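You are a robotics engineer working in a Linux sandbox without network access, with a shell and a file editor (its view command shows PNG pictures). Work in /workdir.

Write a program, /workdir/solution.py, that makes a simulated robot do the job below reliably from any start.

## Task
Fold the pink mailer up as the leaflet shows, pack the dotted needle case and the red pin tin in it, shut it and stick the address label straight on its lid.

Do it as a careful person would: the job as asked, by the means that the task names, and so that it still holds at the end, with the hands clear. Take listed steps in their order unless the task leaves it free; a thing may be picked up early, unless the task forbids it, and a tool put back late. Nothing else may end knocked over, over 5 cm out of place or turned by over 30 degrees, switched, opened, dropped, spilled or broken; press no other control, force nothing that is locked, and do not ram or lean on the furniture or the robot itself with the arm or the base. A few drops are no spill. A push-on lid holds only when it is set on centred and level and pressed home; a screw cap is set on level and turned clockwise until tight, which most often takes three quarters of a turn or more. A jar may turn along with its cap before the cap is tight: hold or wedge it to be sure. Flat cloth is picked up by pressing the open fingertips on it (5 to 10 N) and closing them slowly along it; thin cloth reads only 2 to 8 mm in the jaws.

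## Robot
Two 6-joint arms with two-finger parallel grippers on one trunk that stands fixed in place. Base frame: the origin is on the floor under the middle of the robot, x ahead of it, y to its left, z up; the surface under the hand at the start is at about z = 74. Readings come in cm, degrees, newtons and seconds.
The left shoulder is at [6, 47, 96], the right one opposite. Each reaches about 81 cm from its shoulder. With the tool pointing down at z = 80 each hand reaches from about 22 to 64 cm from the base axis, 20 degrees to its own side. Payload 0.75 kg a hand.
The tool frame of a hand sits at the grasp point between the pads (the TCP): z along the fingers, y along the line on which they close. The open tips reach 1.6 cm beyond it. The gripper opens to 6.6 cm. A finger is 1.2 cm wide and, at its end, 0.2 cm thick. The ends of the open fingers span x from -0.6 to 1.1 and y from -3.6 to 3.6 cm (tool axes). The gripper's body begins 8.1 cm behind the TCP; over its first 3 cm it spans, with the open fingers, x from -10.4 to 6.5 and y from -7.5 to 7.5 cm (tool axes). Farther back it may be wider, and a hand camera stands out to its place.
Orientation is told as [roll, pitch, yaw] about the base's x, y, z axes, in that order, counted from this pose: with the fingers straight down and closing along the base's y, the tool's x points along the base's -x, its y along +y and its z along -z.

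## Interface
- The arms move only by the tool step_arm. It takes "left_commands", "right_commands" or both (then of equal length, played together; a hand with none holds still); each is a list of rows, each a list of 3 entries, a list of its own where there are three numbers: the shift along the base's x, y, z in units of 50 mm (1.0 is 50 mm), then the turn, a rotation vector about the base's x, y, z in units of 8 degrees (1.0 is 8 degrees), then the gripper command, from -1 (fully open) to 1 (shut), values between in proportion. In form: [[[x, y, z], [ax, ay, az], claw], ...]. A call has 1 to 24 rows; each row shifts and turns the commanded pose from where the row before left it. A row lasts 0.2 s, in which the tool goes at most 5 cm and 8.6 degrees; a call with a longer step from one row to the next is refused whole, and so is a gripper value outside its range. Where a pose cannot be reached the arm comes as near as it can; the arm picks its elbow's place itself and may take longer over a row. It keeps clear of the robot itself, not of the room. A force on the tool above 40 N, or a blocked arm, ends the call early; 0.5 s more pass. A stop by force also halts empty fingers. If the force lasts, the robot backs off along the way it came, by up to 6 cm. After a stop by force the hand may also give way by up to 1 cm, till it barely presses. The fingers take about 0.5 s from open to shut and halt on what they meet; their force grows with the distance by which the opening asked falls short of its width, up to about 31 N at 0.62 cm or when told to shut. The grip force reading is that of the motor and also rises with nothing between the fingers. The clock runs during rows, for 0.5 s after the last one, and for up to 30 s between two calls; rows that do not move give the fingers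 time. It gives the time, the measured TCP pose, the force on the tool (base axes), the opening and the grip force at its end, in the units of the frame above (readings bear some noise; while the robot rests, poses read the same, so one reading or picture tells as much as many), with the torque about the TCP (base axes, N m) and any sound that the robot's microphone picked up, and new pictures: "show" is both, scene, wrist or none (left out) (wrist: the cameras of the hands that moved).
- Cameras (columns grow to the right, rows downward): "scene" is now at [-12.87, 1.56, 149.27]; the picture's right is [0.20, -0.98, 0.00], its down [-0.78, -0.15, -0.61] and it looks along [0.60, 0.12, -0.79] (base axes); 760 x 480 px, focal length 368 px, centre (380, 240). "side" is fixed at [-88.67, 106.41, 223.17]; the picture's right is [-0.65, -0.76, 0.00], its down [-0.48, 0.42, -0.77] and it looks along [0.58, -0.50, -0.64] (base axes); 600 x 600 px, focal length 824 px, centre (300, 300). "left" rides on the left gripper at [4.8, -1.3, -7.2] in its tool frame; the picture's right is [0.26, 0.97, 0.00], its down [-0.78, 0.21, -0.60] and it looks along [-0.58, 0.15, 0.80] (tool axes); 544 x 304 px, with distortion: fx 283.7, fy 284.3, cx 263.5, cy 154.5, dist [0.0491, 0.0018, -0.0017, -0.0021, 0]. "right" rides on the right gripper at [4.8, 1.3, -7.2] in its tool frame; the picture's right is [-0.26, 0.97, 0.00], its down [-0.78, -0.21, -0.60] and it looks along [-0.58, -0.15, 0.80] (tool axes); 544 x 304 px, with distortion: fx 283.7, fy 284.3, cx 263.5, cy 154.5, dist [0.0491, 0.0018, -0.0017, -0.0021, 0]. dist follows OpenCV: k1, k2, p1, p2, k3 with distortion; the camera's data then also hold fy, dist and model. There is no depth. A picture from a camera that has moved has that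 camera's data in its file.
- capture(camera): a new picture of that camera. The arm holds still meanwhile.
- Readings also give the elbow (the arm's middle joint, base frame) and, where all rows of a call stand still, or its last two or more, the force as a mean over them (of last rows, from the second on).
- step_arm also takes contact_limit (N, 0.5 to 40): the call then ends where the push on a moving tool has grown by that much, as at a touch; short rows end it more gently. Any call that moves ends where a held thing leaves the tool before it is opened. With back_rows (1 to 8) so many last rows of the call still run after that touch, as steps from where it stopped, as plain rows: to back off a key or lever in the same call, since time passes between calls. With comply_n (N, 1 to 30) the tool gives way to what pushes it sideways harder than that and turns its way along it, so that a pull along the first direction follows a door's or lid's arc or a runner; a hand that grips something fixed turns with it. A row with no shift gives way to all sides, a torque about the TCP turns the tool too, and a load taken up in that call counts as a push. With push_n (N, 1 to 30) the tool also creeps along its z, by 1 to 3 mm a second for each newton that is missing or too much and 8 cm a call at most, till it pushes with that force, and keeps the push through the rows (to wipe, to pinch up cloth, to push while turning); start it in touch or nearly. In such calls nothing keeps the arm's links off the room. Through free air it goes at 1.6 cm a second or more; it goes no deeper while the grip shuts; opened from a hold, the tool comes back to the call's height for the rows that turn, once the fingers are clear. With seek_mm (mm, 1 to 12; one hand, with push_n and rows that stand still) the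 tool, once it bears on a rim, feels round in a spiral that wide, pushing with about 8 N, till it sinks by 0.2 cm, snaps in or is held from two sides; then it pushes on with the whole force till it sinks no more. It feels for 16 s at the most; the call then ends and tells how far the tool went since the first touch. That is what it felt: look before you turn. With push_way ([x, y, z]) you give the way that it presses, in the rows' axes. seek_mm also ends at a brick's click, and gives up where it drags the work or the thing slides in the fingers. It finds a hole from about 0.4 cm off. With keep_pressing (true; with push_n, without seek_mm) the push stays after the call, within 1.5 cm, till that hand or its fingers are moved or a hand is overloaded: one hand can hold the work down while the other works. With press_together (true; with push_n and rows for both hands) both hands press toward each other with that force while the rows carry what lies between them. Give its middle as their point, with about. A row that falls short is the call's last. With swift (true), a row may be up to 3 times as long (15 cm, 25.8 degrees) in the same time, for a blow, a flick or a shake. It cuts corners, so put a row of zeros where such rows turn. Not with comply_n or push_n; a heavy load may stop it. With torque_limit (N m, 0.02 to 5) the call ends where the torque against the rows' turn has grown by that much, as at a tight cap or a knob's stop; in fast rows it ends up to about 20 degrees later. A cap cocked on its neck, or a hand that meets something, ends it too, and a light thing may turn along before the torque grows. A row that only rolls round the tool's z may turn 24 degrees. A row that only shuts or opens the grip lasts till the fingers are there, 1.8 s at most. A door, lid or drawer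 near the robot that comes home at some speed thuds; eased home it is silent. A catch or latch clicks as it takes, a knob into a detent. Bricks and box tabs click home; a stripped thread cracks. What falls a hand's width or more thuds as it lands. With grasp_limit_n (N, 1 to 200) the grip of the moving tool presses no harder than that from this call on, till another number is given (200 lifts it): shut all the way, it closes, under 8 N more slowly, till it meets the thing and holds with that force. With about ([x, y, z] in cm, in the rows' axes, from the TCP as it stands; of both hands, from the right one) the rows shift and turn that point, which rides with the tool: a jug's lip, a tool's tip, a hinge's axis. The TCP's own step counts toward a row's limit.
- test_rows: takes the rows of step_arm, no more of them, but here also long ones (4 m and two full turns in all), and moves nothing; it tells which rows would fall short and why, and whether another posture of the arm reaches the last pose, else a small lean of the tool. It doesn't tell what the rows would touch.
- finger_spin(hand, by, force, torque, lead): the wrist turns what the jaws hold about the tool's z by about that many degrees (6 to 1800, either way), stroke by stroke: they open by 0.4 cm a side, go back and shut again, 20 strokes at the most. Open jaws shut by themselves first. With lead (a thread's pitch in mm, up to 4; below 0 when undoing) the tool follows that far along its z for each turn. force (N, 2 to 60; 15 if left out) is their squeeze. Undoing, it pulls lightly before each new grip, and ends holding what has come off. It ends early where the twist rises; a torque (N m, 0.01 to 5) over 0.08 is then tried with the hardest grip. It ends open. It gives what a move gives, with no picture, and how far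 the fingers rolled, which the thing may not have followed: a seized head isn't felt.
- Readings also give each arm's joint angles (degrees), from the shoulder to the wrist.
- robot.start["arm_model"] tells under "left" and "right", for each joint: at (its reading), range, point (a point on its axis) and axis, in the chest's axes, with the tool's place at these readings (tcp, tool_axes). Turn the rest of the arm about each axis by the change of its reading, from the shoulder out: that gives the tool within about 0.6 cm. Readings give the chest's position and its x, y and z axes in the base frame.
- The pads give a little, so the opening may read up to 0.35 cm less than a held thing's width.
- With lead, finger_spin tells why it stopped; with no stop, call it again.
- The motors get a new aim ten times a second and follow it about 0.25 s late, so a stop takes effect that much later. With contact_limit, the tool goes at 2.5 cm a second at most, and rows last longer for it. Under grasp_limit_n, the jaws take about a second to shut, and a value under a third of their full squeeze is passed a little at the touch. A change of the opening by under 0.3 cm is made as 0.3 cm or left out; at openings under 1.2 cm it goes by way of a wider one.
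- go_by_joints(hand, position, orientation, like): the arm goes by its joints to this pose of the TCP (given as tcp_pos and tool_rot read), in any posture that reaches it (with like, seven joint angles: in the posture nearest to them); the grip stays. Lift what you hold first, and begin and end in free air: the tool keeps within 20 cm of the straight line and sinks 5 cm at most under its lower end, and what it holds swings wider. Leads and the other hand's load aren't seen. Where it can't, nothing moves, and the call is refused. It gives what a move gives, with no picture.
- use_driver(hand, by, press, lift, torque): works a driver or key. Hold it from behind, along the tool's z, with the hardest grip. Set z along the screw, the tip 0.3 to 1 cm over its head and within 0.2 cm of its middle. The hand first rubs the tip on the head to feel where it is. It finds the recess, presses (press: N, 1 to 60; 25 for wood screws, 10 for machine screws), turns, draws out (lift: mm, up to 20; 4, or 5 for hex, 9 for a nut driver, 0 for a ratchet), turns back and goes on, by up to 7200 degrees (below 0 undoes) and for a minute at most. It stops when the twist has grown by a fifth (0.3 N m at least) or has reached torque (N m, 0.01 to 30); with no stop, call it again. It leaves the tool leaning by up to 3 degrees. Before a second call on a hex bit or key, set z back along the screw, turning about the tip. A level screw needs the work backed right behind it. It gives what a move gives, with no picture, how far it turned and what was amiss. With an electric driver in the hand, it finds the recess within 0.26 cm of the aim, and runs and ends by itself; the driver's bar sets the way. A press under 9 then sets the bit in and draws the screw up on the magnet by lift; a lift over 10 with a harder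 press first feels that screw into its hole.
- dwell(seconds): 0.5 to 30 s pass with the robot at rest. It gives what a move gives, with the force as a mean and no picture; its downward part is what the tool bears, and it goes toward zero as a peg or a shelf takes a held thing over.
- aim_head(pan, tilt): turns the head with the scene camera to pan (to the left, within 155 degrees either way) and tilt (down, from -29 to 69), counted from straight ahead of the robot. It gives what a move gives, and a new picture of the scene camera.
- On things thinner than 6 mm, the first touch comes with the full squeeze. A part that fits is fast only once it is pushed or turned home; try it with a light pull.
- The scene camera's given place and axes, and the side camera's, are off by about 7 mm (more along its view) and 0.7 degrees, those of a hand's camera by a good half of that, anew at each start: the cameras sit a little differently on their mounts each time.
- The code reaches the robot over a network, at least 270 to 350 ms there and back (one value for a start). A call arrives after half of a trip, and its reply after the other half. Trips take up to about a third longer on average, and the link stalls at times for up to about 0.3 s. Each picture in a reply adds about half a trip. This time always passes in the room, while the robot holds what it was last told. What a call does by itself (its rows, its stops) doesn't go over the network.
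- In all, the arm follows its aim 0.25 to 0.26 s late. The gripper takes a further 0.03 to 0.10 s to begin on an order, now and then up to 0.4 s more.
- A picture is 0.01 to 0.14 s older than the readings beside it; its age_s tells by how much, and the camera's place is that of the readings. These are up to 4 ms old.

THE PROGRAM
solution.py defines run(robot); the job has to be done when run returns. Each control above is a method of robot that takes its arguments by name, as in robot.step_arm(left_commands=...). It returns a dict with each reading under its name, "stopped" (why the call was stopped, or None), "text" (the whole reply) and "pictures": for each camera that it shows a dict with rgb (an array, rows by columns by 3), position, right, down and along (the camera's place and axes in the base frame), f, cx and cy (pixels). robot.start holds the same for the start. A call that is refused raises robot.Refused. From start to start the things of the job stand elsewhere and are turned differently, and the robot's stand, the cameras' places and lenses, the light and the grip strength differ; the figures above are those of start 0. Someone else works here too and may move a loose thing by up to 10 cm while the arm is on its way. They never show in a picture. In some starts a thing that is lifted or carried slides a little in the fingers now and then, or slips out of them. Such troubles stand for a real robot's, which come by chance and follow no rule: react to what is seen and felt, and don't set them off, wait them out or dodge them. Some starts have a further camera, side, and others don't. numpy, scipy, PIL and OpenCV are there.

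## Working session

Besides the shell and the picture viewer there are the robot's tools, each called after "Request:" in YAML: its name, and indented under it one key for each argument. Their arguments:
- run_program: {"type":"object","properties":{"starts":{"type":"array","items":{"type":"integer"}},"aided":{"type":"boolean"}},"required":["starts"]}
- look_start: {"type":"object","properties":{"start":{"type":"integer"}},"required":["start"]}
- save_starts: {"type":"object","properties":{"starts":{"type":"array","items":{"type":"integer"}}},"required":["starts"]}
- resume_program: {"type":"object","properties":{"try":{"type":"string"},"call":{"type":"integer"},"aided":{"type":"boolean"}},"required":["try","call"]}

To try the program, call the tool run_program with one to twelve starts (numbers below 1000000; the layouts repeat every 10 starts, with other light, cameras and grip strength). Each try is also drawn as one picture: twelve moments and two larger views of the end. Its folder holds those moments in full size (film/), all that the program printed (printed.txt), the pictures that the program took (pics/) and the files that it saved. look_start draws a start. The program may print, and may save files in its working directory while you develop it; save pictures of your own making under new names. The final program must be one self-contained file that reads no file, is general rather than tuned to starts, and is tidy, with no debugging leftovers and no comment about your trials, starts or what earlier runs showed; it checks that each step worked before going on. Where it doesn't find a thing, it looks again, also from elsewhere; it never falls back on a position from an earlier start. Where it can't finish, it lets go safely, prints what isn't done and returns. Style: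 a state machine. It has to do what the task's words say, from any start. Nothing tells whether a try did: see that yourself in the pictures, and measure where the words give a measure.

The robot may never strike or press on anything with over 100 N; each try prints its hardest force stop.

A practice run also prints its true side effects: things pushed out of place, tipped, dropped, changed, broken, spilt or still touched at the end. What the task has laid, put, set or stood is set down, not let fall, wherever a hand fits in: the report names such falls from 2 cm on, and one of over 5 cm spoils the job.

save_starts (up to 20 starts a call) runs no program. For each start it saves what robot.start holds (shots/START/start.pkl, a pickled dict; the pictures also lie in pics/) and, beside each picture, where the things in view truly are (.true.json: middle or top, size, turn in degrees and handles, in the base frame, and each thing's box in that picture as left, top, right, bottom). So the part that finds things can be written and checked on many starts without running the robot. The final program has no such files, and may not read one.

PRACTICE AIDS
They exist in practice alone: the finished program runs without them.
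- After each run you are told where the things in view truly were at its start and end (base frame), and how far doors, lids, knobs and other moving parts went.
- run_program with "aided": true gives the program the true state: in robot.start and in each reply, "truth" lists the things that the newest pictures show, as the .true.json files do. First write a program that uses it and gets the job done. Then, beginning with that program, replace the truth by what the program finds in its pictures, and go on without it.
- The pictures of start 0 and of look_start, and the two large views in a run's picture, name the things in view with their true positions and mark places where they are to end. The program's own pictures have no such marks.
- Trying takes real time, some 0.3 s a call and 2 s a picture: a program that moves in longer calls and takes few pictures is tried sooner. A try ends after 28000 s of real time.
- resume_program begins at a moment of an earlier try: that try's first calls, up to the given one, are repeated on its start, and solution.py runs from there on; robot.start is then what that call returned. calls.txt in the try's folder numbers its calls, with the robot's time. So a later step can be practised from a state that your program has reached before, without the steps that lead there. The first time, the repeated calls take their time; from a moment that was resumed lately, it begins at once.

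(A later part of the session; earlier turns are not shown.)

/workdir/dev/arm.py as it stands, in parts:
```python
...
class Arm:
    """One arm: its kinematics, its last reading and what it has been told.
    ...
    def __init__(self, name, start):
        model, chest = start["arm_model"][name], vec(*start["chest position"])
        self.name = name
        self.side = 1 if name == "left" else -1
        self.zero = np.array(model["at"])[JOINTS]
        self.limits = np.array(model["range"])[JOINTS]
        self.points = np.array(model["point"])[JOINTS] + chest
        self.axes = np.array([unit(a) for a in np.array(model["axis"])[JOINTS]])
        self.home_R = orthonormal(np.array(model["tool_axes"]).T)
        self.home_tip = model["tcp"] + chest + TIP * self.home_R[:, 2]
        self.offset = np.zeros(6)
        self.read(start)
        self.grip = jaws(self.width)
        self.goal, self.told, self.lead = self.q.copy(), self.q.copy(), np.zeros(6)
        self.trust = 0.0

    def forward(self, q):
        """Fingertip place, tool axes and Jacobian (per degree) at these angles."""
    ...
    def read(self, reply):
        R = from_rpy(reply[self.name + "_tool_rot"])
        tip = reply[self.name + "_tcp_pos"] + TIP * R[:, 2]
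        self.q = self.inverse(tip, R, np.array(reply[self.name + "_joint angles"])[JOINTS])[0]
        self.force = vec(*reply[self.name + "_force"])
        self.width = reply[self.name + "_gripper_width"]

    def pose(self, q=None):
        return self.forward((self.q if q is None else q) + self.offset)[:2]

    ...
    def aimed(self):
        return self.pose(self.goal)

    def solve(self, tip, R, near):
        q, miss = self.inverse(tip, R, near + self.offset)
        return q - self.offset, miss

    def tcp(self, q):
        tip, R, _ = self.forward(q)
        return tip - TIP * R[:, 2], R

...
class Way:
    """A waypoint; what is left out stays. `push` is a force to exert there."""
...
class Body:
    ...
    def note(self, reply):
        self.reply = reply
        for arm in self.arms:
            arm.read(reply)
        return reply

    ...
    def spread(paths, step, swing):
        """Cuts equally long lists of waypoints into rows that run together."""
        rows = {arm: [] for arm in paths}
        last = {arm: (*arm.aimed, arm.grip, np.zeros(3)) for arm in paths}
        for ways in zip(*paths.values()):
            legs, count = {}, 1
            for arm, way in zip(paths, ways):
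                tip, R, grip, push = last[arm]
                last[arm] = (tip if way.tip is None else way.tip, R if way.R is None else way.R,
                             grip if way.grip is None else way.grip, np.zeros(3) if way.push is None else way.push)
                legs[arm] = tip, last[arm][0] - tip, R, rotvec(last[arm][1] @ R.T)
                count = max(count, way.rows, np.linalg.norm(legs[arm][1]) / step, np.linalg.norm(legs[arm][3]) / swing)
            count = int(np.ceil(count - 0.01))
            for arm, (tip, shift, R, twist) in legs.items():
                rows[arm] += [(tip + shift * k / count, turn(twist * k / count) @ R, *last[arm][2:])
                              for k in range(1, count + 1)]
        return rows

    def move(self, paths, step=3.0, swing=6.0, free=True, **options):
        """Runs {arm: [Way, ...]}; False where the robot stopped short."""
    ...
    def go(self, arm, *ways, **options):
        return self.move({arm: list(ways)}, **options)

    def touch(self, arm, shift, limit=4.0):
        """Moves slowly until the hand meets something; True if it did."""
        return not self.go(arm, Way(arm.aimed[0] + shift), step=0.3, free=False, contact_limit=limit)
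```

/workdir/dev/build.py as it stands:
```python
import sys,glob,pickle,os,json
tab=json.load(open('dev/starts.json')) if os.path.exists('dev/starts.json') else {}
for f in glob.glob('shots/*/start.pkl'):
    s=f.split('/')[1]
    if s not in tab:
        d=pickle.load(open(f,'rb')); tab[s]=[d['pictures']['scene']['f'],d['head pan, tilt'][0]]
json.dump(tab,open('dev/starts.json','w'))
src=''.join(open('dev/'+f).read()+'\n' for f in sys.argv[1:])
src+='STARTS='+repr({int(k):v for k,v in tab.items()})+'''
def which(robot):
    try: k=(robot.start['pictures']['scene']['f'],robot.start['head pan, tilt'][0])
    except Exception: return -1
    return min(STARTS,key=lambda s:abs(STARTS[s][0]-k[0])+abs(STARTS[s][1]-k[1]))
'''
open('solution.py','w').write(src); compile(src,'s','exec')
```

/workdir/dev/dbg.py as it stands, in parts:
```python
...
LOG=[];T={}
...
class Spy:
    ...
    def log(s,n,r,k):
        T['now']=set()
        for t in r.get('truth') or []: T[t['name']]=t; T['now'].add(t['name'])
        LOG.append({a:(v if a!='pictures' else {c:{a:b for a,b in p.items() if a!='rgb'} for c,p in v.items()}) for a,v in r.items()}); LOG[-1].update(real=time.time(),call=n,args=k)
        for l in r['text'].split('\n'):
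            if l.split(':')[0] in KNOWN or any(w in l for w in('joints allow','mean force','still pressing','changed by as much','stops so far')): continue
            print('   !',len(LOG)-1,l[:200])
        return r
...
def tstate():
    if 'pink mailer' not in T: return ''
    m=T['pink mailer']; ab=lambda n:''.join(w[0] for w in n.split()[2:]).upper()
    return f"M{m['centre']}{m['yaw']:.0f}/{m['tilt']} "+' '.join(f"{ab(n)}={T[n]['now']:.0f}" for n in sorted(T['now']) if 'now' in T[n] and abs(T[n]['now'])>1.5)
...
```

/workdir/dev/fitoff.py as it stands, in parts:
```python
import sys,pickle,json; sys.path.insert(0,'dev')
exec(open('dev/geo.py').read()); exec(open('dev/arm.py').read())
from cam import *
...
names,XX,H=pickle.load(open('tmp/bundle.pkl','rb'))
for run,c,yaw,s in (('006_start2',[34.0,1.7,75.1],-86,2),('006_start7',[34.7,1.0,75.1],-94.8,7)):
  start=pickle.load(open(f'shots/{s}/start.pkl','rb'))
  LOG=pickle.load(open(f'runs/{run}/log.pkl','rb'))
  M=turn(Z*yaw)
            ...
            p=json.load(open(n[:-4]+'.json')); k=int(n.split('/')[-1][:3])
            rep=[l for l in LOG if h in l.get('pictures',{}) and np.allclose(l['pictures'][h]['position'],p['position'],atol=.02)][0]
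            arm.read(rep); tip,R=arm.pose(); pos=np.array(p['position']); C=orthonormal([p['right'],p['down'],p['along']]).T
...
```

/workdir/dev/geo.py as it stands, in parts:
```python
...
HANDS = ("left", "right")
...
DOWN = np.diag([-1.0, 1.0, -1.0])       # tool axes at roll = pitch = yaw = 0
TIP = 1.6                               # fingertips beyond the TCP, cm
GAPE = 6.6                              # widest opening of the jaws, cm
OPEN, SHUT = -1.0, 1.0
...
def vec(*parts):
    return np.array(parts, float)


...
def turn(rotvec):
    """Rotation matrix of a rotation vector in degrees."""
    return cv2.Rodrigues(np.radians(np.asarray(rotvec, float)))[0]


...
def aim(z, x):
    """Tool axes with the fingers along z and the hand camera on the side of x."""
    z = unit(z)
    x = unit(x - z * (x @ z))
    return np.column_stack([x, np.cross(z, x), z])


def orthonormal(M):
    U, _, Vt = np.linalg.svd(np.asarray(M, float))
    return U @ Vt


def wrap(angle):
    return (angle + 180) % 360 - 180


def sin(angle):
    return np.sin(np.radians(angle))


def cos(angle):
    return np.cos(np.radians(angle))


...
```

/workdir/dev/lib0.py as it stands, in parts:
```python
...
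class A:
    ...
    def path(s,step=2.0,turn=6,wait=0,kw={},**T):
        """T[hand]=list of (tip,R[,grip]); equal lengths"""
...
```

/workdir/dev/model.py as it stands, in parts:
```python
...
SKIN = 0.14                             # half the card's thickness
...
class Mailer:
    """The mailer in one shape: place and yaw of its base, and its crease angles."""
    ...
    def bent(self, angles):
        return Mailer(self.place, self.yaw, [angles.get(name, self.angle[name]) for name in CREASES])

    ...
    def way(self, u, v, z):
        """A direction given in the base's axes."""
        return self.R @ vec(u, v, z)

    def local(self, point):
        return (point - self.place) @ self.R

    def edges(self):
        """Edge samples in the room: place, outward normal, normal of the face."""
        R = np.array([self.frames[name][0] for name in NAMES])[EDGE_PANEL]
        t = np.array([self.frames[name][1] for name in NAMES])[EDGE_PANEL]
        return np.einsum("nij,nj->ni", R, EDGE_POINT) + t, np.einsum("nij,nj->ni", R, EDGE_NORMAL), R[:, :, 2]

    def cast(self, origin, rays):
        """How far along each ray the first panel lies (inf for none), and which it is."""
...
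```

View /workdir/tmp/a.png

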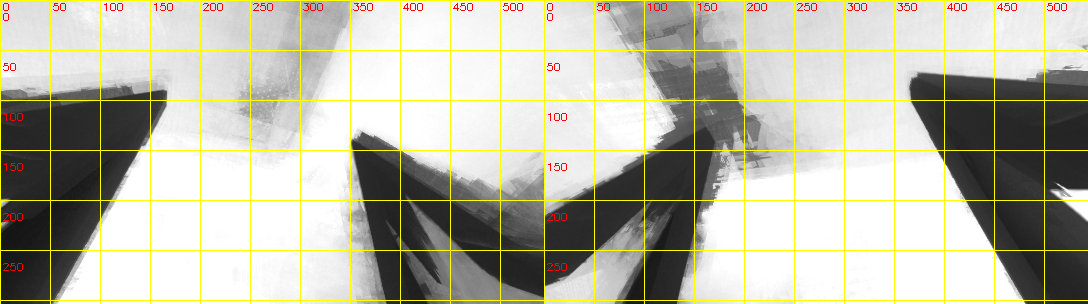

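```bash
cd /workdir; python3 - <<'E'
import re
s=open('dev/geo.py').read()
s=s.replace('TIP = 1.6                               # fingertips beyond the TCP, cm','TIP = np.array([0.3, 0.0, 1.6])         # middle of the fingertips in the tool frame, cm')
open('dev/geo.py','w').write(s)
s=open('dev/arm.py').read()
s=s.replace('TIP * self.home_R[:, 2]','self.home_R @ TIP').replace('TIP * R[:, 2]','R @ TIP')
open('dev/arm.py','w').write(s)
E
grep -n TIP dev/arm.py
cat > dev/sight.py <<'E'

# ------------------------------------------------------------------- sight

# What the open fingers cover in the left hand's picture; the right is its mirror image.
FINGER_MASK = ([(-20, 50), (186, 52), (186, 112), (82, 310), (-20, 310)],
               [(334, 142), (352, 96), (550, 190), (550, 310), (366, 310)])

# Parts of the state that the pictures correct.
JOINT = {"left": np.arange(0, 6), "right": np.arange(12, 18)}
MOUNT = {"left": np.arange(6, 12), "right": np.arange(18, 24), "scene": np.arange(24, 30)}
POSE, SHAKE = np.arange(30, 34), np.arange(34, 40)
CREASE = {name: 40 + k for k, name in enumerate(CREASES)}


def pinkness(rgb):
    """High on pink card; about zero on grey, white, wood and strong red."""
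    r, g, b = cv2.GaussianBlur(np.float32(rgb), (0, 0), 0.9).transpose(2, 0, 1)
    return np.clip(r - g - 1.5 * np.clip(g - b - 0.06 * r, 0, None) - 4 * np.clip(0.52 * r - g, 0, None), 0, None)


def lookup(image, pixels):
    flat = np.float32(pixels).reshape(-1, 2)
    return ndimage.map_coordinates(image, flat.T[::-1], order=1, mode="nearest").reshape(pixels.shape[:-1])


class View:
    """A picture, with the camera's pose as read and as corrected."""

    def __init__(self, name, picture, arm=None):
        self.name, self.arm, self.rgb = name, arm, np.asarray(picture["rgb"])
        self.focal = vec(picture["f"], picture.get("fy", picture["f"]))
        self.middle = vec(picture["cx"], picture["cy"])
        self.dist = np.array(picture.get("dist", np.zeros(5)), float)
        self.size = vec(*self.rgb.shape[1::-1])
        self.place = vec(*picture["position"])
        self.R = orthonormal([picture["right"], picture["down"], picture["along"]]).T
        self.q = None if arm is None else arm.q.copy()
        tip, R = (np.zeros(3), np.eye(3)) if arm is None else arm.forward(self.q)[:2]
        self.mount = (self.place - tip) @ R, R.T @ self.R
        self.clear = np.zeros(self.rgb.shape[:2], np.float32)
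        self.clear[3:-3, 3:-3] = 1
        for outline in FINGER_MASK if arm else ():
            mirrored = [(x if arm.side > 0 else 530 - x, y) for x, y in outline]
            cv2.fillPoly(self.clear, [np.int32([(-50 if x < 0 else 600 if x > 530 else x, y) for x, y in mirrored])], 0)
        pink = pinkness(self.rgb)
        strong = pink[pink > 24]
        self.pink = np.clip(pink / (np.median(strong) if strong.size > 500 else 50), 0, 1.3)

    def correct(self, state):
        """Puts the camera where the state says that it truly was."""
        if self.arm is None:
            self.tip, self.tool = np.zeros(3), np.eye(3)
        else:
            self.tip, self.tool, self.jacobian = self.arm.forward(self.q + state[JOINT[self.name]])
        error = state[MOUNT[self.name]] + state[SHAKE]
        self.place = self.tip + self.tool @ (self.mount[0] + error[:3])
        self.R = self.tool @ turn(error[3:]) @ self.mount[1]

    def project(self, points):
        seen = (points - self.place) @ self.R
        x, y = np.moveaxis(seen[..., :2] / np.maximum(seen[..., 2:], 1e-2), -1, 0)
        k1, k2, p1, p2, _ = self.dist
        r2 = np.minimum(x * x + y * y, 4)
        k = 1 + r2 * (k1 + r2 * k2)
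        return np.stack([x * k + 2 * p1 * x * y + p2 * (r2 + 2 * x * x),
                         y * k + 2 * p2 * x * y + p1 * (r2 + 2 * y * y)], -1) * self.focal + self.middle

    def rays(self, pixels):
        plain = (np.asarray(pixels, float) - self.middle) / self.focal
        plain = cv2.undistortPoints(plain.reshape(-1, 1, 2), np.eye(3), self.dist).reshape(plain.shape)
        rays = np.concatenate([plain, np.ones_like(plain[..., :1])], -1) @ self.R.T
        return rays / np.linalg.norm(rays, axis=-1, keepdims=True)

    def on_plane(self, pixels, height):
        rays = self.rays(pixels)
        return self.place + rays * (height - self.place[2]) / np.minimum(rays[..., 2:], -1e-3)

    def outline(self, box, panels=None):
        """The mailer's edges that should show: samples, places, pixels and normals in the picture."""
        points, out, face = box.edges()
        index = np.arange(len(points)) if panels is None else np.flatnonzero(np.isin(EDGE_PANEL, panels))
        points, out, face = points[index], out[index], face[index]
        sight = points - self.place
        sight /= np.linalg.norm(sight, axis=1, keepdims=True)
        facing = (face * sight).sum(1)
        points = points - SKIN * np.sign(facing)[:, None] * face + 0.1 * ~EDGE_CUT[index, None] * out
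        pixels = self.project(points)
        along = self.project(points + 0.05 * np.cross(face, out)) - pixels
        normals = along[:, ::-1] * (1, -1) / (np.linalg.norm(along, axis=1, keepdims=True) + 1e-9)
        normals *= np.sign(((self.project(points + 0.05 * out) - pixels) * normals).sum(1))[:, None]
        good = (lookup(self.clear, pixels) > 0.9) & (np.abs(facing) > 0.2) & ((points - self.place) @ self.R[:, 2] > 4)
        if not good.any():
            return index[good], points[good], pixels[good], normals[good]
        index, points, pixels, normals, out, sight = (a[good] for a in (index, points, pixels, normals, out, sight))
        _, panel = box.cast(self.place, self.rays(pixels + np.multiply.outer([-2.5, 3], normals)))
        band = EDGE_CUT[index] & ((out * sight).sum(1) < -0.3) & (self.arm is not None)
        good = (panel[0] == EDGE_PANEL[index]) & ((panel[1] < 0) | band)
        return index[good], points[good], pixels[good], normals[good]

    def steps(self, pixels, normals, shifts):
        """By how much the pink falls off across each edge, at these shifts along its normal."""
        at = pixels[:, None] + normals[:, None] * np.asarray(shifts, float)[:, None]
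        before, after = (lookup(self.pink, at + normals[:, None] * d) for d in (-1.25, 1.25))
        return (before - after) * (before > 0.3) * (lookup(self.clear, at) > 0.9)

    def agreement(self, box, panels=None):
        """Of the edges that should show: how many do, and how many there are."""
        _, _, pixels, normals = self.outline(box, panels)
        return int((self.steps(pixels, normals, (-2, -1, 0, 1, 2)).max(1) > 0.15).sum()), len(pixels)

    def silhouette(self, box, cell):
        image = np.zeros(np.ceil(self.size[::-1] / cell).astype(int), np.float32)
        for name, (_, _, _, outline) in PANELS.items():
            corners = np.array([box.at(u, v, 0, name) for u, v in outline])
            rim = np.concatenate([np.linspace(a, b, 5) for a, b in zip(corners, np.roll(corners, -1, axis=0))])
            pixels = np.clip((self.project(rim) + 0.5) / cell - 0.5, -2000, 2000)
            cv2.fillPoly(image, [np.int32(pixels * 8)], 1, shift=3)
        return image

    def match(self, box, reach, cell):
        """The shift in pixels, up to reach, at which the mailer covers the pink best, and its score."""
        shape = self.silhouette(box, cell)
        ring = cv2.dilate(shape, np.ones((9, 9))) - shape
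        seen = cv2.resize((2 * np.clip(2 * self.pink - 0.4, 0, 1) - 1) * self.clear, shape.shape[::-1],
                          interpolation=cv2.INTER_AREA)
        pad = int(reach / cell)
        score = cv2.matchTemplate(np.pad(seen, pad), shape - ring, cv2.TM_CCORR) / max((shape + ring).sum(), 1)
        row, column = np.unravel_index(score.argmax(), score.shape)
        return vec(column - pad, row - pad) * cell, float(score.max())


class Belief:
    """Kalman filter over the arms' and cameras' errors and the mailer's pose and creases."""

    def __init__(self, arms):
        self.arms = arms
        self.state = np.zeros(40 + len(CREASES))
        self.state[POSE] = 36, 0, 75, -90
        sigma = np.full(len(self.state), 0.3)
        for hand in HANDS:
            sigma[JOINT[hand]], sigma[MOUNT[hand]] = (1, 1, 1, 2.5, 2.5, 2.5), (0.4, 0.3, 0.4, 0.4, 0.4, 0.4)
        sigma[MOUNT["scene"]], sigma[POSE] = (0.7, 0.7, 0.9, 0.6, 0.6, 0.6), (3, 3, 0.5, 5)
        self.cover = np.diag(sigma ** 2)

    @staticmethod
    def shape(state):
        return Mailer(state[POSE[:3]], state[POSE[3]], state[40:])

    @property
    def box(self):
        return self.shape(self.state)

    def assume(self, index, value, sigma):
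        self.state[index] = value
        self.cover[index, :] = self.cover[:, index] = 0
        self.cover[index, index] = np.square(sigma)

    def loosen(self, shift, twist):
        """The mailer may have moved by about this much."""
        self.cover[POSE, POSE] += np.square([shift, shift, 0, twist])

    def sigma(self, name):
        return float(np.sqrt(self.cover[CREASE[name], CREASE[name]]))

    @staticmethod
    def slopes(view, box, index, points, normals):
        """How far each part of the state moves each edge in the picture."""
        pixels = view.project(points)
        slope = np.stack([((view.project(points + 0.01 * e) - pixels) * normals).sum(1) for e in np.eye(3)], 1) / 0.01
        H = np.zeros((len(points), 40 + len(CREASES)))

        def torque(about):
            return np.radians(np.cross(points - about, slope))

        H[:, MOUNT[view.name]] = H[:, SHAKE] = -np.hstack([slope @ view.tool, torque(view.place) @ view.tool])
        if view.arm is not None:
            H[:, JOINT[view.name]] = -np.hstack([slope, torque(view.tip)]) @ view.jacobian
        H[:, POSE] = np.column_stack([slope, torque(box.place) @ Z])
        for name, (point, axis) in box.hinges.items():
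            carried = np.array([name in box.chains[other] for other in NAMES])[EDGE_PANEL[index]]
            H[:, CREASE[name]] = carried * (torque(point) @ axis)
        return H

    def fit(self, view, state, reaches):
        """Pulls the state onto the edges in a picture; gives it with its covariance."""
        prior = np.linalg.inv(self.cover)
        total = prior
        for reach in reaches:
            view.correct(state)
            box = self.shape(state)
            index, points, pixels, normals = view.outline(box)
            shifts = np.arange(-reach, reach + 0.1, 0.5)
            steps = view.steps(pixels, normals, shifts)
            peak = (steps >= np.roll(steps, 1, 1)) & (steps > np.roll(steps, -1, 1)) & (steps > 0.13)
            peak[:, [0, -1]] = False
            found = peak.any(1)
            if found.sum() < 12:
                break
            best = (peak * np.minimum(steps, 0.45) / (1 + (shifts / reach) ** 2)).argmax(1)[found]
            a, b, c = (steps[found][np.arange(len(best)), best + d] for d in (-1, 0, 1))
            miss = shifts[best] + 0.25 * (a - c) / (a - 2 * b + c - 1e-9)
            H = self.slopes(view, box, index[found], points[found], normals[found])
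            step = np.zeros(len(state))
            for width in (reach, reach / 2, reach / 3, reach / 4):
                weight = 1 / (1 + ((miss - H @ step) / max(width, 1)) ** 2) ** 2 / (1 + reach / 4) ** 2
                total = prior + H.T @ (weight[:, None] * H)
                step = np.linalg.solve(total, H.T @ (weight * miss) + prior @ (self.state - state))
            state = state + step
        view.correct(state)
        return state, np.linalg.inv(total)

    def shifted(self, view, state, shift):
        """The likeliest state in which the mailer appears shifted by so many pixels."""
        box = self.shape(state)
        index, points, _, _ = view.outline(box)
        if len(index) < 12:
            return state
        H = np.array([self.slopes(view, box, index, points, np.tile(e, (len(index), 1))).mean(0) for e in np.eye(2)])
        return state + self.cover @ H.T @ np.linalg.solve(H @ self.cover @ H.T + 4 * np.eye(2), shift)

    def sweep(self, view, state, name):
        """The angle of one crease at which its panels fit the picture best."""
        box = self.shape(state)
        panels = [k for k, other in enumerate(NAMES) if name in box.chains[other]]
        expected, sigma = self.state[CREASE[name]], self.sigma(name)

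        def score(angle):
            _, _, pixels, normals = view.outline(box.bent({name: angle}), panels)
            strength = np.clip(view.steps(pixels, normals, (-2, 0, 2)).max(1), 0, 0.3) / 0.3
            return (strength - 0.35).sum() - ((angle - expected) / sigma) ** 2

        return max(np.arange(max(expected - 3 * sigma, -6), min(expected + 3 * sigma, 175), 2.0), key=score)

    def observe(self, view, reach=0):
        """Takes in a picture of the mailer; gives the share of its edges that agree."""
        self.assume(SHAKE, 0, (0.06, 0.06, 0.06, 0.1, 0.1, 0.1) if view.arm else 0.02)
        state = self.state.copy()
        view.correct(state)
        if reach:
            state = self.shifted(view, state, view.match(self.shape(state), reach, 4 if view.arm else 2)[0])
            state, _ = self.fit(view, state, (20, 14, 10, 7) if view.arm else (8, 6))
        for name in CREASES:
            if self.sigma(name) > 4:
                state[CREASE[name]] = self.sweep(view, state, name)
        state, cover = self.fit(view, state, (7, 5, 4, 3, 3) if view.arm else (4, 3, 2, 2))
        agree, count = view.agreement(self.shape(state))
        share = agree / max(count, 40)
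        if share > 0.55:
            self.state, self.cover = state, cover
            for arm in self.arms:
                arm.offset = state[JOINT[arm.name]]
        return share

    def search(self, view):
        """Finds the mailer, in the shape that it is taken to have, anywhere in the head's picture."""
        view.correct(self.state)
        state = self.state.copy()
        for span, step in ((180, 10), (9, 3)):
            tries = []
            for yaw in state[POSE[3]] + np.arange(-span, span, step):
                box = Mailer(state[POSE[:3]], yaw, state[40:])
                shift, score = view.match(box, 120, 2)
                tries.append((score, yaw, *view.on_plane(view.project(box.place) + shift, box.place[2])[:2]))
            _, yaw, x, y = max(tries)
            state[POSE[[0, 1, 3]]] = x, y, wrap(yaw)
        self.assume(POSE[[0, 1, 3]], state[POSE[[0, 1, 3]]], (2, 2, 5))
        return self.observe(view, 12)
E
cat > dev/off.py <<'E'
# offline helpers
import sys,pickle,json,glob,time; sys.path.insert(0,'/workdir/dev')
for _f in 'geo arm model sight'.split(): exec(open(f'/workdir/dev/{_f}.py').read())
from PIL import Image
np.set_printoptions(precision=2,suppress=True,linewidth=200)
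def load(path):
    p=json.load(open(path+'.json')); p['rgb']=np.array(Image.open(path+'.png').convert('RGB')); return p
def overlay(view,box,g=0.7):
    im=(255*(view.rgb/255)**g).astype(np.uint8).copy(); _,_,px,n=view.outline(box); ok=view.steps(px,n,(-2,-1,0,1,2)).max(1)>.15 if len(px) else []
    for p,o in zip(px,ok): cv2.circle(im,tuple(np.int32(p*8)),8,(0,255,0) if o else (0,0,255),-1,cv2.LINE_AA,3)
    if view.arm:
        for y in (-3.3,3.3):
            for x in (-.5,.5): cv2.circle(im,tuple(np.int32(view.project(view.tip+view.tool@vec(x,y,0))*8)),16,(255,255,0),-1,cv2.LINE_AA,3)
        im=im[::-1,::-1].copy()
    else:
        c=np.int32(view.project(box.place)); x0=int(np.clip(c[0]-136,0,760-272)); y0=int(np.clip(c[1]-90,0,480-152)); im=cv2.resize(im[y0:y0+152,x0:x0+272],(544,304))
    return im
def sheet(ims,cols=2,f='/workdir/tmp/a.png'):
    ims=list(ims)+[0*ims[0]]*(-len(ims)%cols); Image.fromarray(np.vstack([np.hstack(ims[i:i+cols]) for i in range(0,len(ims),cols)])).save(f)
def truth(s):
    T={}
    for f in glob.glob(f'/workdir/shots/{s}/pics/*.true.json'):
        for t in json.load(open(f))['things']: T[t['name']]=t
    return T
E
cat > tmp/t.py <<'E'
exec(open('dev/off.py').read())
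for s in range(20):
    st=pickle.load(open(f'shots/{s}/start.pkl','rb')); arms=[Arm(h,st) for h in HANDS]; B=Belief(arms); t0=time.time()
    sh=B.search(View('scene',st['pictures']['scene'])); m=truth(s).get('pink mailer')
    print(s,round(sh,2),B.state[POSE],B.state[POSE]-[*m['centre'],m['yaw']],round(time.time()-t0,1))
ims=[]
for run,s in (('006_start2',2),('006_start7',7)):
    st=pickle.load(open(f'shots/{s}/start.pkl','rb')); arms=[Arm(h,st) for h in HANDS]; B=Belief(arms); LOG=pickle.load(open(f'runs/{run}/log.pkl','rb'))
    print(B.search(View('scene',load(f'runs/{run}/pics/002_scene'))),B.state[POSE])
    for f in sorted(glob.glob(f'runs/{run}/pics/0*_left.png')+glob.glob(f'runs/{run}/pics/0*_right.png'))[2:]:
        h=f.split('_')[-1][:-4]; p=load(f[:-4]); arm=arms[HANDS.index(h)]
        arm.read([l for l in LOG if h in l.get('pictures',{}) and np.allclose(l['pictures'][h]['position'],p['position'],atol=.02)][0])
        v=View(h,p,arm); t0=time.time(); sh=B.observe(v,60); print(f[-13:],round(sh,2),B.state[POSE],B.state[JOINT[h]],B.state[MOUNT[h]],round(time.time()-t0,2))
        if f[-13:].lstrip('/')[:3] in('003','008','012','019'): ims.append(overlay(v,B.box))
sheet(ims)
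E
python3 tmp/t.py
```

```text
25:        self.home_tip = model["tcp"] + chest + self.home_R @ TIP
56:        tip = reply[self.name + "_tcp_pos"] + R @ TIP
78:        return tip - R @ TIP, R
182:                arm.told = arm.inverse(p1 + R @ TIP, R, arm.q)[0]
0 0.74 [36.64 -8.44 75.22  6.31] [-3.46  0.76  0.22  1.31] 0.4
1 0.95 [  34.4    -0.11   75.02 -115.74] [-0.3  -0.31  0.02 -0.74] 0.4
2 1.0 [ 33.76   1.48  75.41 -85.77] [-0.24 -0.22  0.41  0.23] 0.4
3 0.82 [ 29.72   3.04  75.43 -63.42] [-1.28 -0.26  0.43 -0.42] 0.4
4 0.92 [ 34.19  -4.4   75.19 -57.03] [ 0.39 -0.1   0.19 -0.03] 0.5
5 0.99 [ 38.21  -9.54  75.19 -90.33] [-1.19 -0.54  0.19 -0.33] 0.4
6 0.81 [ 28.54  -4.39  75.24 -91.05] [-1.06 -0.79  0.24 -0.05] 0.5
7 1.0 [ 34.52   1.4   75.03 -94.3 ] [-0.18  0.4   0.03  0.7 ] 0.6
8 0.95 [ 42.33 -12.9   75.27   9.49] [-2.07 -0.3   0.27 -0.51] 0.6
9 0.99 [ 39.42   0.18  75.29 -92.04] [-0.78 -1.02  0.29 -0.04] 0.5
10 0.95 [39.52 -8.74 75.18  4.73] [-0.58  0.46  0.18 -0.27] 0.5
11 1.0 [  34.89    0.94   75.06 -114.92] [0.19 0.74 0.06 0.08] 0.5
12 1.0 [ 33.38   1.69  75.18 -85.83] [-0.62 -0.01  0.18  0.17] 0.5
13 0.83 [ 31.19   4.29  75.25 -62.96] [0.19 0.99 0.25 0.04] 0.5
14 0.91 [ 33.06  -4.15  75.19 -56.83] [-0.74  0.15  0.19  0.17] 0.5
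15 0.99 [ 39.19  -9.48  75.22 -89.54] [-0.21 -0.48  0.22  0.46] 0.5
16 0.81 [ 29.03  -3.57  75.33 -91.78] [-0.57  0.03  0.33 -0.78] 0.5
17 0.99 [ 34.47   1.48  75.15 -94.33] [-0.23  0.48  0.15  0.67] 0.5
18 1.0 [ 43.21 -13.12  75.16   9.58] [-1.19 -0.52  0.16 -0.42] 0.5
19 1.0 [ 39.55   1.26  75.22 -91.83] [-0.65  0.06  0.22  0.17] 0.5
1.0 [ 33.8    1.3   75.41 -85.7 ]
/003_left.png 0.99 [ 34.19   1.3   75.47 -85.87] [ 0.18 -0.18 -0.09  2.01 -2.44  0.7 ] [ 0.09 -0.01  0.1   0.08 -0.03 -0.02] 0.05
/004_left.png 1.0 [ 34.28   1.34  75.45 -86.03] [-0.08 -0.05 -0.16  1.95 -2.37  0.34] [ 0.12 -0.02  0.09  0.15 -0.03 -0.01] 0.04
/005_left.png 0.98 [ 34.28   1.38  75.49 -86.06] [-0.14 -0.07 -0.23  1.93 -2.23  0.3 ] [ 0.11 -0.03  0.11  0.15  0.   -0.01] 0.04
/006_left.png 0.99 [ 34.41   1.27  75.48 -86.12] [-0.04 -0.13 -0.22  1.75 -2.24  0.34] [-0.03 -0.14  0.04  0.22  0.1   0.01] 0.05
/007_left.png 1.0 [ 34.47   1.25  75.48 -86.15] [-0.01 -0.06 -0.18  1.73 -2.32  0.31] [-0.07 -0.15 -0.06  0.24  0.12  0.02] 0.05
/008_left.png 1.0 [ 34.49   1.34  75.49 -86.16] [ 0.03 -0.08 -0.21  1.71 -2.46  0.34] [-0.11 -0.02 -0.09  0.14  0.28 -0.01] 0.05
/009_left.png 1.0 [ 34.53   1.29  75.35 -86.19] [-0.    0.02 -0.27  1.66 -2.52  0.28] [-0.1  -0.07 -0.02  0.14  0.26 -0.  ] 0.05
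/010_left.png 1.0 [ 34.53   1.32  75.34 -86.2 ] [-0.02 -0.01 -0.22  1.69 -2.49  0.23] [-0.12 -0.05 -0.01  0.15  0.24 -0.  ] 0.04
012_right.png 1.0 [ 34.44   1.28  75.3  -86.31] [-0.15 -0.19 -0.13 -3.15  0.76  1.06] [-0.02 -0.   -0.1   0.08 -0.04  0.03] 0.04
013_right.png 1.0 [ 34.45   1.3   75.3  -86.32] [ 0.23  0.07 -0.54 -3.4   0.88  1.7 ] [ 0.01 -0.08 -0.09  0.08 -0.08  0.06] 0.05
014_right.png 0.98 [ 34.39   1.26  75.27 -86.38] [ 0.35  0.07 -0.36 -3.48  0.79  1.88] [ 0.03 -0.08 -0.14  0.07 -0.14  0.06] 0.05
015_right.png 1.0 [ 34.35   1.19  75.3  -86.41] [ 0.51  0.32 -0.29 -3.9   0.72  2.17] [ 0.21  0.01 -0.39  0.01 -0.1   0.06] 0.06
016_right.png 1.0 [ 34.37   1.19  75.28 -86.38] [ 0.5   0.47 -0.26 -3.83  0.61  2.11] [ 0.24  0.03 -0.5   0.11 -0.19  0.06] 0.05
017_right.png 1.0 [ 34.35   1.14  75.27 -86.37] [ 0.61  0.51 -0.33 -3.83  0.32  2.17] [ 0.25 -0.15 -0.54  0.25  0.05  0.09] 0.05
018_right.png 0.98 [ 34.33   1.11  75.23 -86.38] [ 0.59  0.47 -0.19 -3.8   0.24  2.11] [ 0.24 -0.15 -0.52  0.25  0.02  0.09] 0.06
019_right.png 0.97 [ 34.33   1.11  75.23 -86.37] [ 0.56  0.45 -0.17 -3.76  0.29  2.05] [ 0.22 -0.15 -0.5   0.26 -0.02  0.09] 0.05
0.9934426229508196 [ 34.39   1.44  75.   -94.27]
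/003_left.png 1.0 [ 34.83   0.88  74.94 -94.48] [ 0.16 -0.61 -0.03  1.44 -0.09 -1.19] [ 0.15  0.06  0.02  0.06 -0.01  0.02] 0.05
/004_left.png 0.99 [ 34.97   0.91  74.89 -94.67] [-0.14 -0.44 -0.07  1.3  -0.17 -1.7 ] [ 0.21  0.04 -0.    0.15  0.01  0.03] 0.05
/005_left.png 0.78 [ 34.99   0.94  74.92 -94.7 ] [-0.17 -0.45 -0.17  1.23 -0.06 -1.7 ] [0.21 0.04 0.02 0.15 0.04 0.03] 0.04
/006_left.png 1.0 [ 35.04   1.14  75.14 -94.78] [-0.38 -0.13  0.02  1.21 -0.49 -2.17] [ 0.62  0.15 -0.41  0.03 -0.04  0.01] 0.05
/007_left.png 0.99 [ 35.07   1.14  75.16 -94.77] [-0.32 -0.05  0.06  1.17 -0.57 -2.14] [ 0.62  0.15 -0.53  0.08 -0.04  0.01] 0.05
/008_left.png 1.0 [ 34.97   1.09  75.28 -94.68] [-0.28 -0.17  0.08  1.22 -0.95 -2.04] [ 0.78  0.19 -0.55 -0.16  0.24  0.  ] 0.05
/009_left.png 0.98 [ 35.05   1.04  75.24 -94.72] [-0.31 -0.05 -0.16  1.12 -0.89 -2.06] [ 0.79  0.17 -0.51 -0.11  0.27  0.01] 0.05
/010_left.png 1.0 [ 35.05   1.04  75.26 -94.73] [-0.35 -0.11 -0.16  1.11 -0.82 -2.08] [ 0.79  0.15 -0.48 -0.11  0.26  0.01] 0.04
012_right.png 1.0 [ 34.87   0.91  75.32 -94.97] [ 0.89  0.65  0.01 -2.95 -1.56 -3.16] [-0.11  0.06  0.14  0.06 -0.04 -0.09] 0.05
013_right.png 0.99 [ 34.9    0.91  75.32 -94.93] [ 0.99  0.63 -0.03 -3.27 -1.5  -2.92] [-0.11  0.15  0.17  0.04 -0.07 -0.1 ] 0.05
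014_right.png 0.9 [ 34.91   0.91  75.34 -94.91] [ 0.89  0.61 -0.11 -3.26 -1.38 -3.01] [-0.13  0.18  0.2   0.03 -0.01 -0.11] 0.04
015_right.png 0.99 [ 34.77   0.82  75.28 -95.06] [ 1.1   0.43 -0.18 -3.56 -1.05 -2.55] [-0.19  0.17  0.43 -0.15  0.1  -0.1 ] 0.05
016_right.png 1.0 [ 34.82   0.85  75.27 -95.  ] [ 1.12  0.41 -0.16 -3.63 -1.07 -2.6 ] [-0.26  0.19  0.4  -0.18  0.18 -0.1 ] 0.04
017_right.png 1.0 [ 34.91   0.82  75.25 -94.88] [ 1.33  0.5  -0.35 -3.66 -1.14 -2.52] [-0.41 -0.01  0.35 -0.11  0.27 -0.08] 0.05
018_right.png 1.0 [ 34.91   0.81  75.21 -94.86] [ 1.28  0.53 -0.4  -3.66 -1.07 -2.58] [-0.41  0.02  0.4  -0.07  0.23 -0.08] 0.05
019_right.png 1.0 [ 34.92   0.8   75.21 -94.84] [ 1.22  0.45 -0.35 -3.64 -0.98 -2.64] [-0.43  0.03  0.45 -0.08  0.19 -0.09] 0.04
```

View /workdir/tmp/a.png

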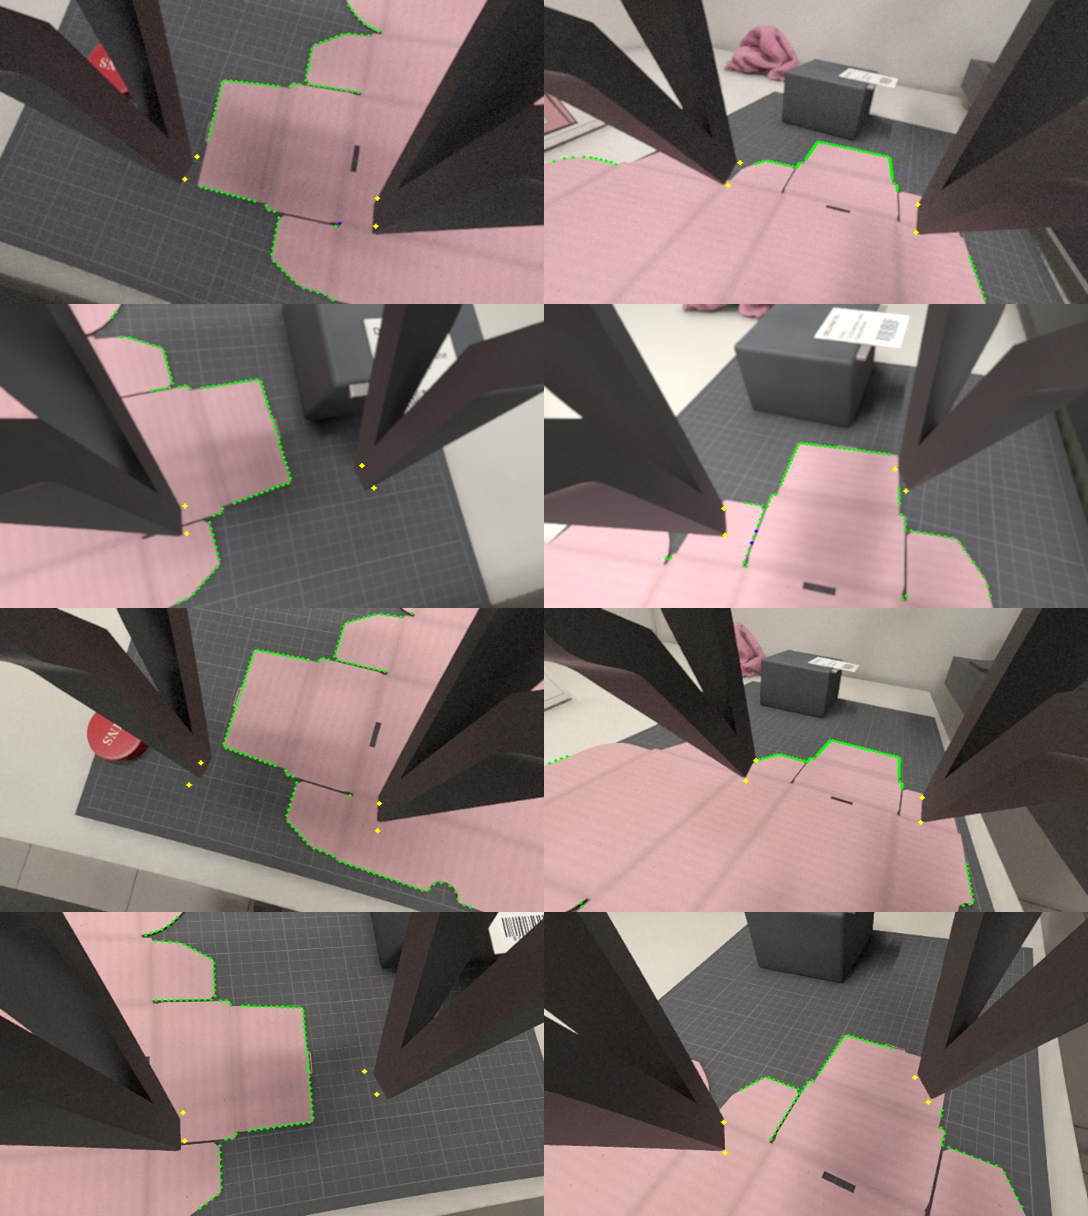

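```bash
cd /workdir; python3 - <<'E'
s=open('dev/arm.py').read()
s=s.replace('''    def tcp(self, q):''','''    def posture(self, tip, R):
        """Angles for a pose with the elbow up and the wrist least twisted, and their miss."""
        waist = self.side * np.degrees(np.arctan2(self.points[0][1] - tip[1], tip[0] - self.points[0][0]))
        found = [self.solve(tip, R, vec(waist, 35, 80, 0, 70, roll)) for roll in (-110, 0, 110)]
        return min(found, key=lambda option: option[1] + 1e-4 * np.abs(option[0][3:]).sum())

    def swing_to(self, tip, R):
        """Waypoints on a straight line to a pose, the wrist turning the way that its joints allow."""
        start, q = self.aimed[0], self.posture(tip, R)[0]
        parts = int(np.ceil(np.abs(q - self.goal).max() / 30 + 1e-6))
        return [Way(start + (tip - start) * k / parts, self.pose(self.goal + (q - self.goal) * k / parts)[1])
                for k in range(1, parts + 1)]

    def tcp(self, q):''')
s=s.replace('''        for ways in zip(*paths.values()):
            legs, count''','''        longest = max(len(ways) for ways in paths.values())
        for ways in zip(*(ways + [Way()] * (longest - len(ways)) for ways in paths.values())):
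            legs, count''').replace("Cuts equally long lists of waypoints","Cuts lists of waypoints")
open('dev/arm.py','w').write(s)
E
cat > dev/base.py <<'E'

# --------------------------------------------------------------------- job

class Failed(Exception):
    """A step did not work and cannot be mended."""


def leaning(up, x):
    """Tool axes for a hand that stands along `up` from its fingertips."""
    return aim(-np.asarray(up, float), x)


def gaze(arm, target, R, distance):
    """Where the fingertips go for the hand camera to have the target between them."""
    return target - distance * R @ vec(-0.45, 0.13 * arm.side, 0.88)


class Base(Body):
    def __init__(self, robot):
        super().__init__(robot)
        self.belief = Belief(self.arms)

    @property
    def box(self):
        return self.belief.box

    def view(self, name):
        """The newest picture of a camera, taken now if the last move gave none."""
        picture = self.reply.get("pictures", {}).get(name)
        if picture is None:
            picture = self.robot.capture(camera=name)["pictures"][name]
        view = View(name, picture, {arm.name: arm for arm in self.arms}.get(name))
        view.correct(self.belief.state)
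        return view

    def rest_pose(self, arm):
        return vec(33, 27 * arm.side, 97), leaning(Z, -X)

    def travel(self, poses, grip=None, **options):
        """Takes hands to {arm: (tip, R)} on straight lines and lets them settle."""
        paths = {arm: arm.swing_to(*pose) + [Way(rows=1)] for arm, pose in poses.items()}
        for ways in paths.values():
            ways[0].grip = grip
        return self.move(paths, step=4.5, swing=8, **options)

    def survey(self):
        self.travel({arm: self.rest_pose(arm) for arm in self.arms}, OPEN)
        self.note(self.robot.aim_head(pan=0, tilt=52))
        print("head", self.belief.search(self.view("scene")), self.belief.state[POSE])

    def calibrate(self):
        place = self.box.place
        for lean, x, out in ((vec(0, 0.5, 1), -X, 4), (vec(-0.1, 0.1, 1), Y, 13), (vec(0.1, 0.2, 1), X, 11),
                             (vec(-0.35, 0.5, 1), Y, 6), (vec(0.3, 0.2, 1), -X, 10)):
            poses = {}
            for arm in self.arms:
                mirror = vec(1, arm.side, 1)
                R = leaning(lean * mirror, x * mirror)
                tip = gaze(arm, place + (2, out * arm.side, 0), R, 14)
                poses[arm] = tip + Y * arm.side * max(0, 12 - arm.side * (tip[1] - place[1])), R
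            self.travel(poses, show="wrist")
            for arm in self.arms:
                share = self.belief.observe(self.view(arm.name), 60)
                print(arm.name, round(share, 2), self.belief.state[POSE], arm.offset, self.belief.state[MOUNT[arm.name]][:3])
E
cat > dev/e15.py <<'E'
def main(robot):
    b=Base(robot); L,R=b.arms; s=which(robot.r)
    b.survey(); b.calibrate(); box=b.box; u,v=box.u,box.v
    def st(m,a=R,off=0*Z):
        print(len(LOG)-1,m,'uvz',box.local(a.tip+off),'F',a.force,'w',a.width,tstate())
    V={9:((12,8,.5),(25,8,.5),(25,16,.5),(35,16,.5)),19:((25,16,.15),(12,16,.5),(35,8,.5),(25,22,.5)),29:((35,14,.3),(25,14,.3),(18,14,.3),(8,14,.3))}[s]
    hold=box.at(2,4,SKIN); Rl=leaning(box.way(-sin(40),0,cos(40)),u)
    for tilt,N,step in V:
        print('--',tilt,N,step)
        Rr=leaning(box.way(0,-sin(tilt),cos(tilt)),-u); y=Rr[:,1]*np.sign(Rr[:,1]@v); off=3.3*y
        P=lambda k:box.at(2.8,-5.15-5.45*cos(k),5.45*sin(k)-SKIN+0.2*sin(tilt))+off
        b.travel({L:(hold+5*Z-3*u,Rl),R:(P(0)-.5*v+4*Z,Rr)}); L.grip=SHUT
        b.move({L:[Way(hold+1*Z)],R:[Way(P(0)-.5*v+.6*Z,rows=2)]})
        b.touch(R,-2*Z,4); st('touch',R,-off); dz=(R.tip-P(0))[2]*Z
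        b.move({L:[Way(hold,rows=2),Way(push=-24*Z,rows=3)],R:[Way()]},free=False)
        b.go(R,Way(P(0)+dz,push=-2*Z+2*v,rows=5),Way(push=-2*Z+N/2*v,rows=2),Way(push=N*v,rows=2),free=False); st('push',R,-off)
        b.go(R,*[Way(P(k)+dz,push=N*v+2*Z) for k in (5,11)],step=step,free=False); st('rise',R,-off)
        if T['pink mailer front wall']['now']>6:
            b.go(R,*[Way(P(k)+dz,push=N*v*f+2*Z) for k,f in ((18,.8),(25,.6),(35,.3),(50,0))],step=step,free=False); st('rise',R,-off)
        ok=T['pink mailer front wall']['now']>20
        b.move({L:[Way(),Way(hold+3*Z)],R:[Way(R.tip+1*Z-1.5*v),Way(R.tip+4*Z-2*v)]}); st('off')
        if ok: break
E
cat > dev/mk.sh <<'E'
#!/bin/bash
cd /workdir; python3 dev/build.py geo.py arm.py model.py sight.py base.py dbg.py "$@"
E
chmod +x dev/mk.sh; dev/mk.sh e15.py
cat > dev/fake.py <<'E'
# kinematic stand-in for the robot, to catch slips of the pen and unreachable poses
exec(open('/workdir/dev/off.py').read())
E
cat > tmp/t.py <<'E'
exec(open('dev/off.py').read()); exec(open('dev/base.py').read())
st=pickle.load(open('shots/9/start.pkl','rb')); arms=[Arm(h,st) for h in HANDS]
for place in (vec(40,1,75),vec(29.6,-3.6,75),vec(44,-12.6,75)):
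  for lean, x, out in ((vec(0, 0.5, 1), -X, 4), (vec(-0.1, 0.1, 1), Y, 13), (vec(0.1, 0.2, 1), X, 11),(vec(-0.35, 0.5, 1), Y, 6), (vec(0.3, 0.2, 1), -X, 10)):
    o=''
    for arm in arms:
        m=vec(1,arm.side,1); R=leaning(lean*m,x*m); tip=gaze(arm,place+(2,out*arm.side,0),R,14); tip=tip + Y * arm.side * max(0, 12 - arm.side * (tip[1] - place[1])); q,miss=arm.posture(tip,R); o+=f'{tip.round()} {q.round()} {miss:.1f} | '
    print(o)
E
python3 tmp/t.py
```

```text
[36. 13. 87.] [ 39.  16. 109.  31.  42.  18.] 0.0 | [ 36. -11.  87.] [ 41.  18. 106.  30.  42.  21.] 0.0 | 
[39. 21. 86.] [ 37.  15. 107.   1.  50. -54.] 0.0 | [ 39. -19.  86.] [ 40.  17. 104.   1.  52. -51.] 0.0 | 
[49. 16. 86.] [  31.   40.   66.   13.   74. -154.] 0.0 | [ 49. -14.  86.] [  32.   42.   62.   13.   75. -151.] 0.0 | 
[37. 18. 82.] [ 39.  13. 126.  40.  13. -93.] 0.0 | [ 37. -16.  82.] [ 42.  15. 124.  33.  13. -83.] 0.0 | 
[39. 13. 89.] [37. 33. 75. 19. 80. 31.] 0.0 | [ 39. -11.  89.] [39. 35. 70. 19. 81. 33.] 0.0 | 
[25.  8. 87.] [ 56.  10. 117.  28.  33.  35.] 0.0 | [ 25. -16.  87.] [ 48.   1. 130.  33.  33.  22.] 0.0 | 
[29. 17. 86.] [ 54.   8. 116.  -2.  48. -35.] 0.0 | [ 29. -24.  86.] [ 46.  -1. 128.  -0.  44. -44.] 0.0 | 
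[39. 11. 86.] [  42.   28.   86.   14.   63. -145.] 0.0 | [ 39. -19.  86.] [  35.   21.   99.   14.   60. -153.] 0.0 | 
[27. 13. 82.] [ 59.   9. 134. -21.   7. -15.] 0.0 | [ 27. -21.  82.] [ 50.   1. 146.  48.   3. -91.] 0.0 | 
[29.  8. 89.] [50. 24. 89. 21. 70. 40.] 0.0 | [ 29. -16.  89.] [ 43.  16. 103.  21.  68.  32.] 0.0 | 
[40. -1. 87.] [48. 37. 73. 22. 52. 37.] 0.0 | [ 40. -25.  87.] [ 21.  12. 114.  34.  49.  -1.] 0.0 | 
[43.  8. 86.] [ 47.  36.  71.  -0.  65. -43.] 0.0 | [ 43. -33.  86.] [ 19.  12. 112.   5.  50. -74.] 0.0 | 
[53.  2. 86.] [  39.   63.   20.   12.   92. -141.] 2.7 | [ 53. -28.  86.] [  17.   37.   70.   13.   75. -167.] 0.0 | 
[41.  4. 82.] [ 49.  31.  96.   8.  22. -51.] 0.0 | [ 41. -30.  82.] [  16.   11.  130.   56.   23. -128.] 0.0 | 
[43. -1. 89.] [ 45.  62.  22.  19. 100.  46.] 2.0 | [ 43. -25.  89.] [23. 28. 83. 17. 81. 17.] 0.0 | 
```

```bash
cd /workdir; python3 - <<'E'
s=open('dev/base.py').read()
s=s.replace("(vec(-0.35, 0.5, 1), Y, 6)","(vec(0.35, 0.6, 1), Y, 6)").replace("(vec(0.3, 0.2, 1), -X, 10)","(vec(-0.3, -0.1, 1), -X, 12)")
s=s.replace("poses[arm] = tip + Y * arm.side * max(0, 12 - arm.side * (tip[1] - place[1])), R","poses[arm] = vec(tip[0], arm.side * max(arm.side * tip[1], 12 + arm.side * place[1]), max(tip[2], 86)), R")
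open('dev/base.py','w').write(s)
E
dev/mk.sh e15.py
```

```text
(no output)
```

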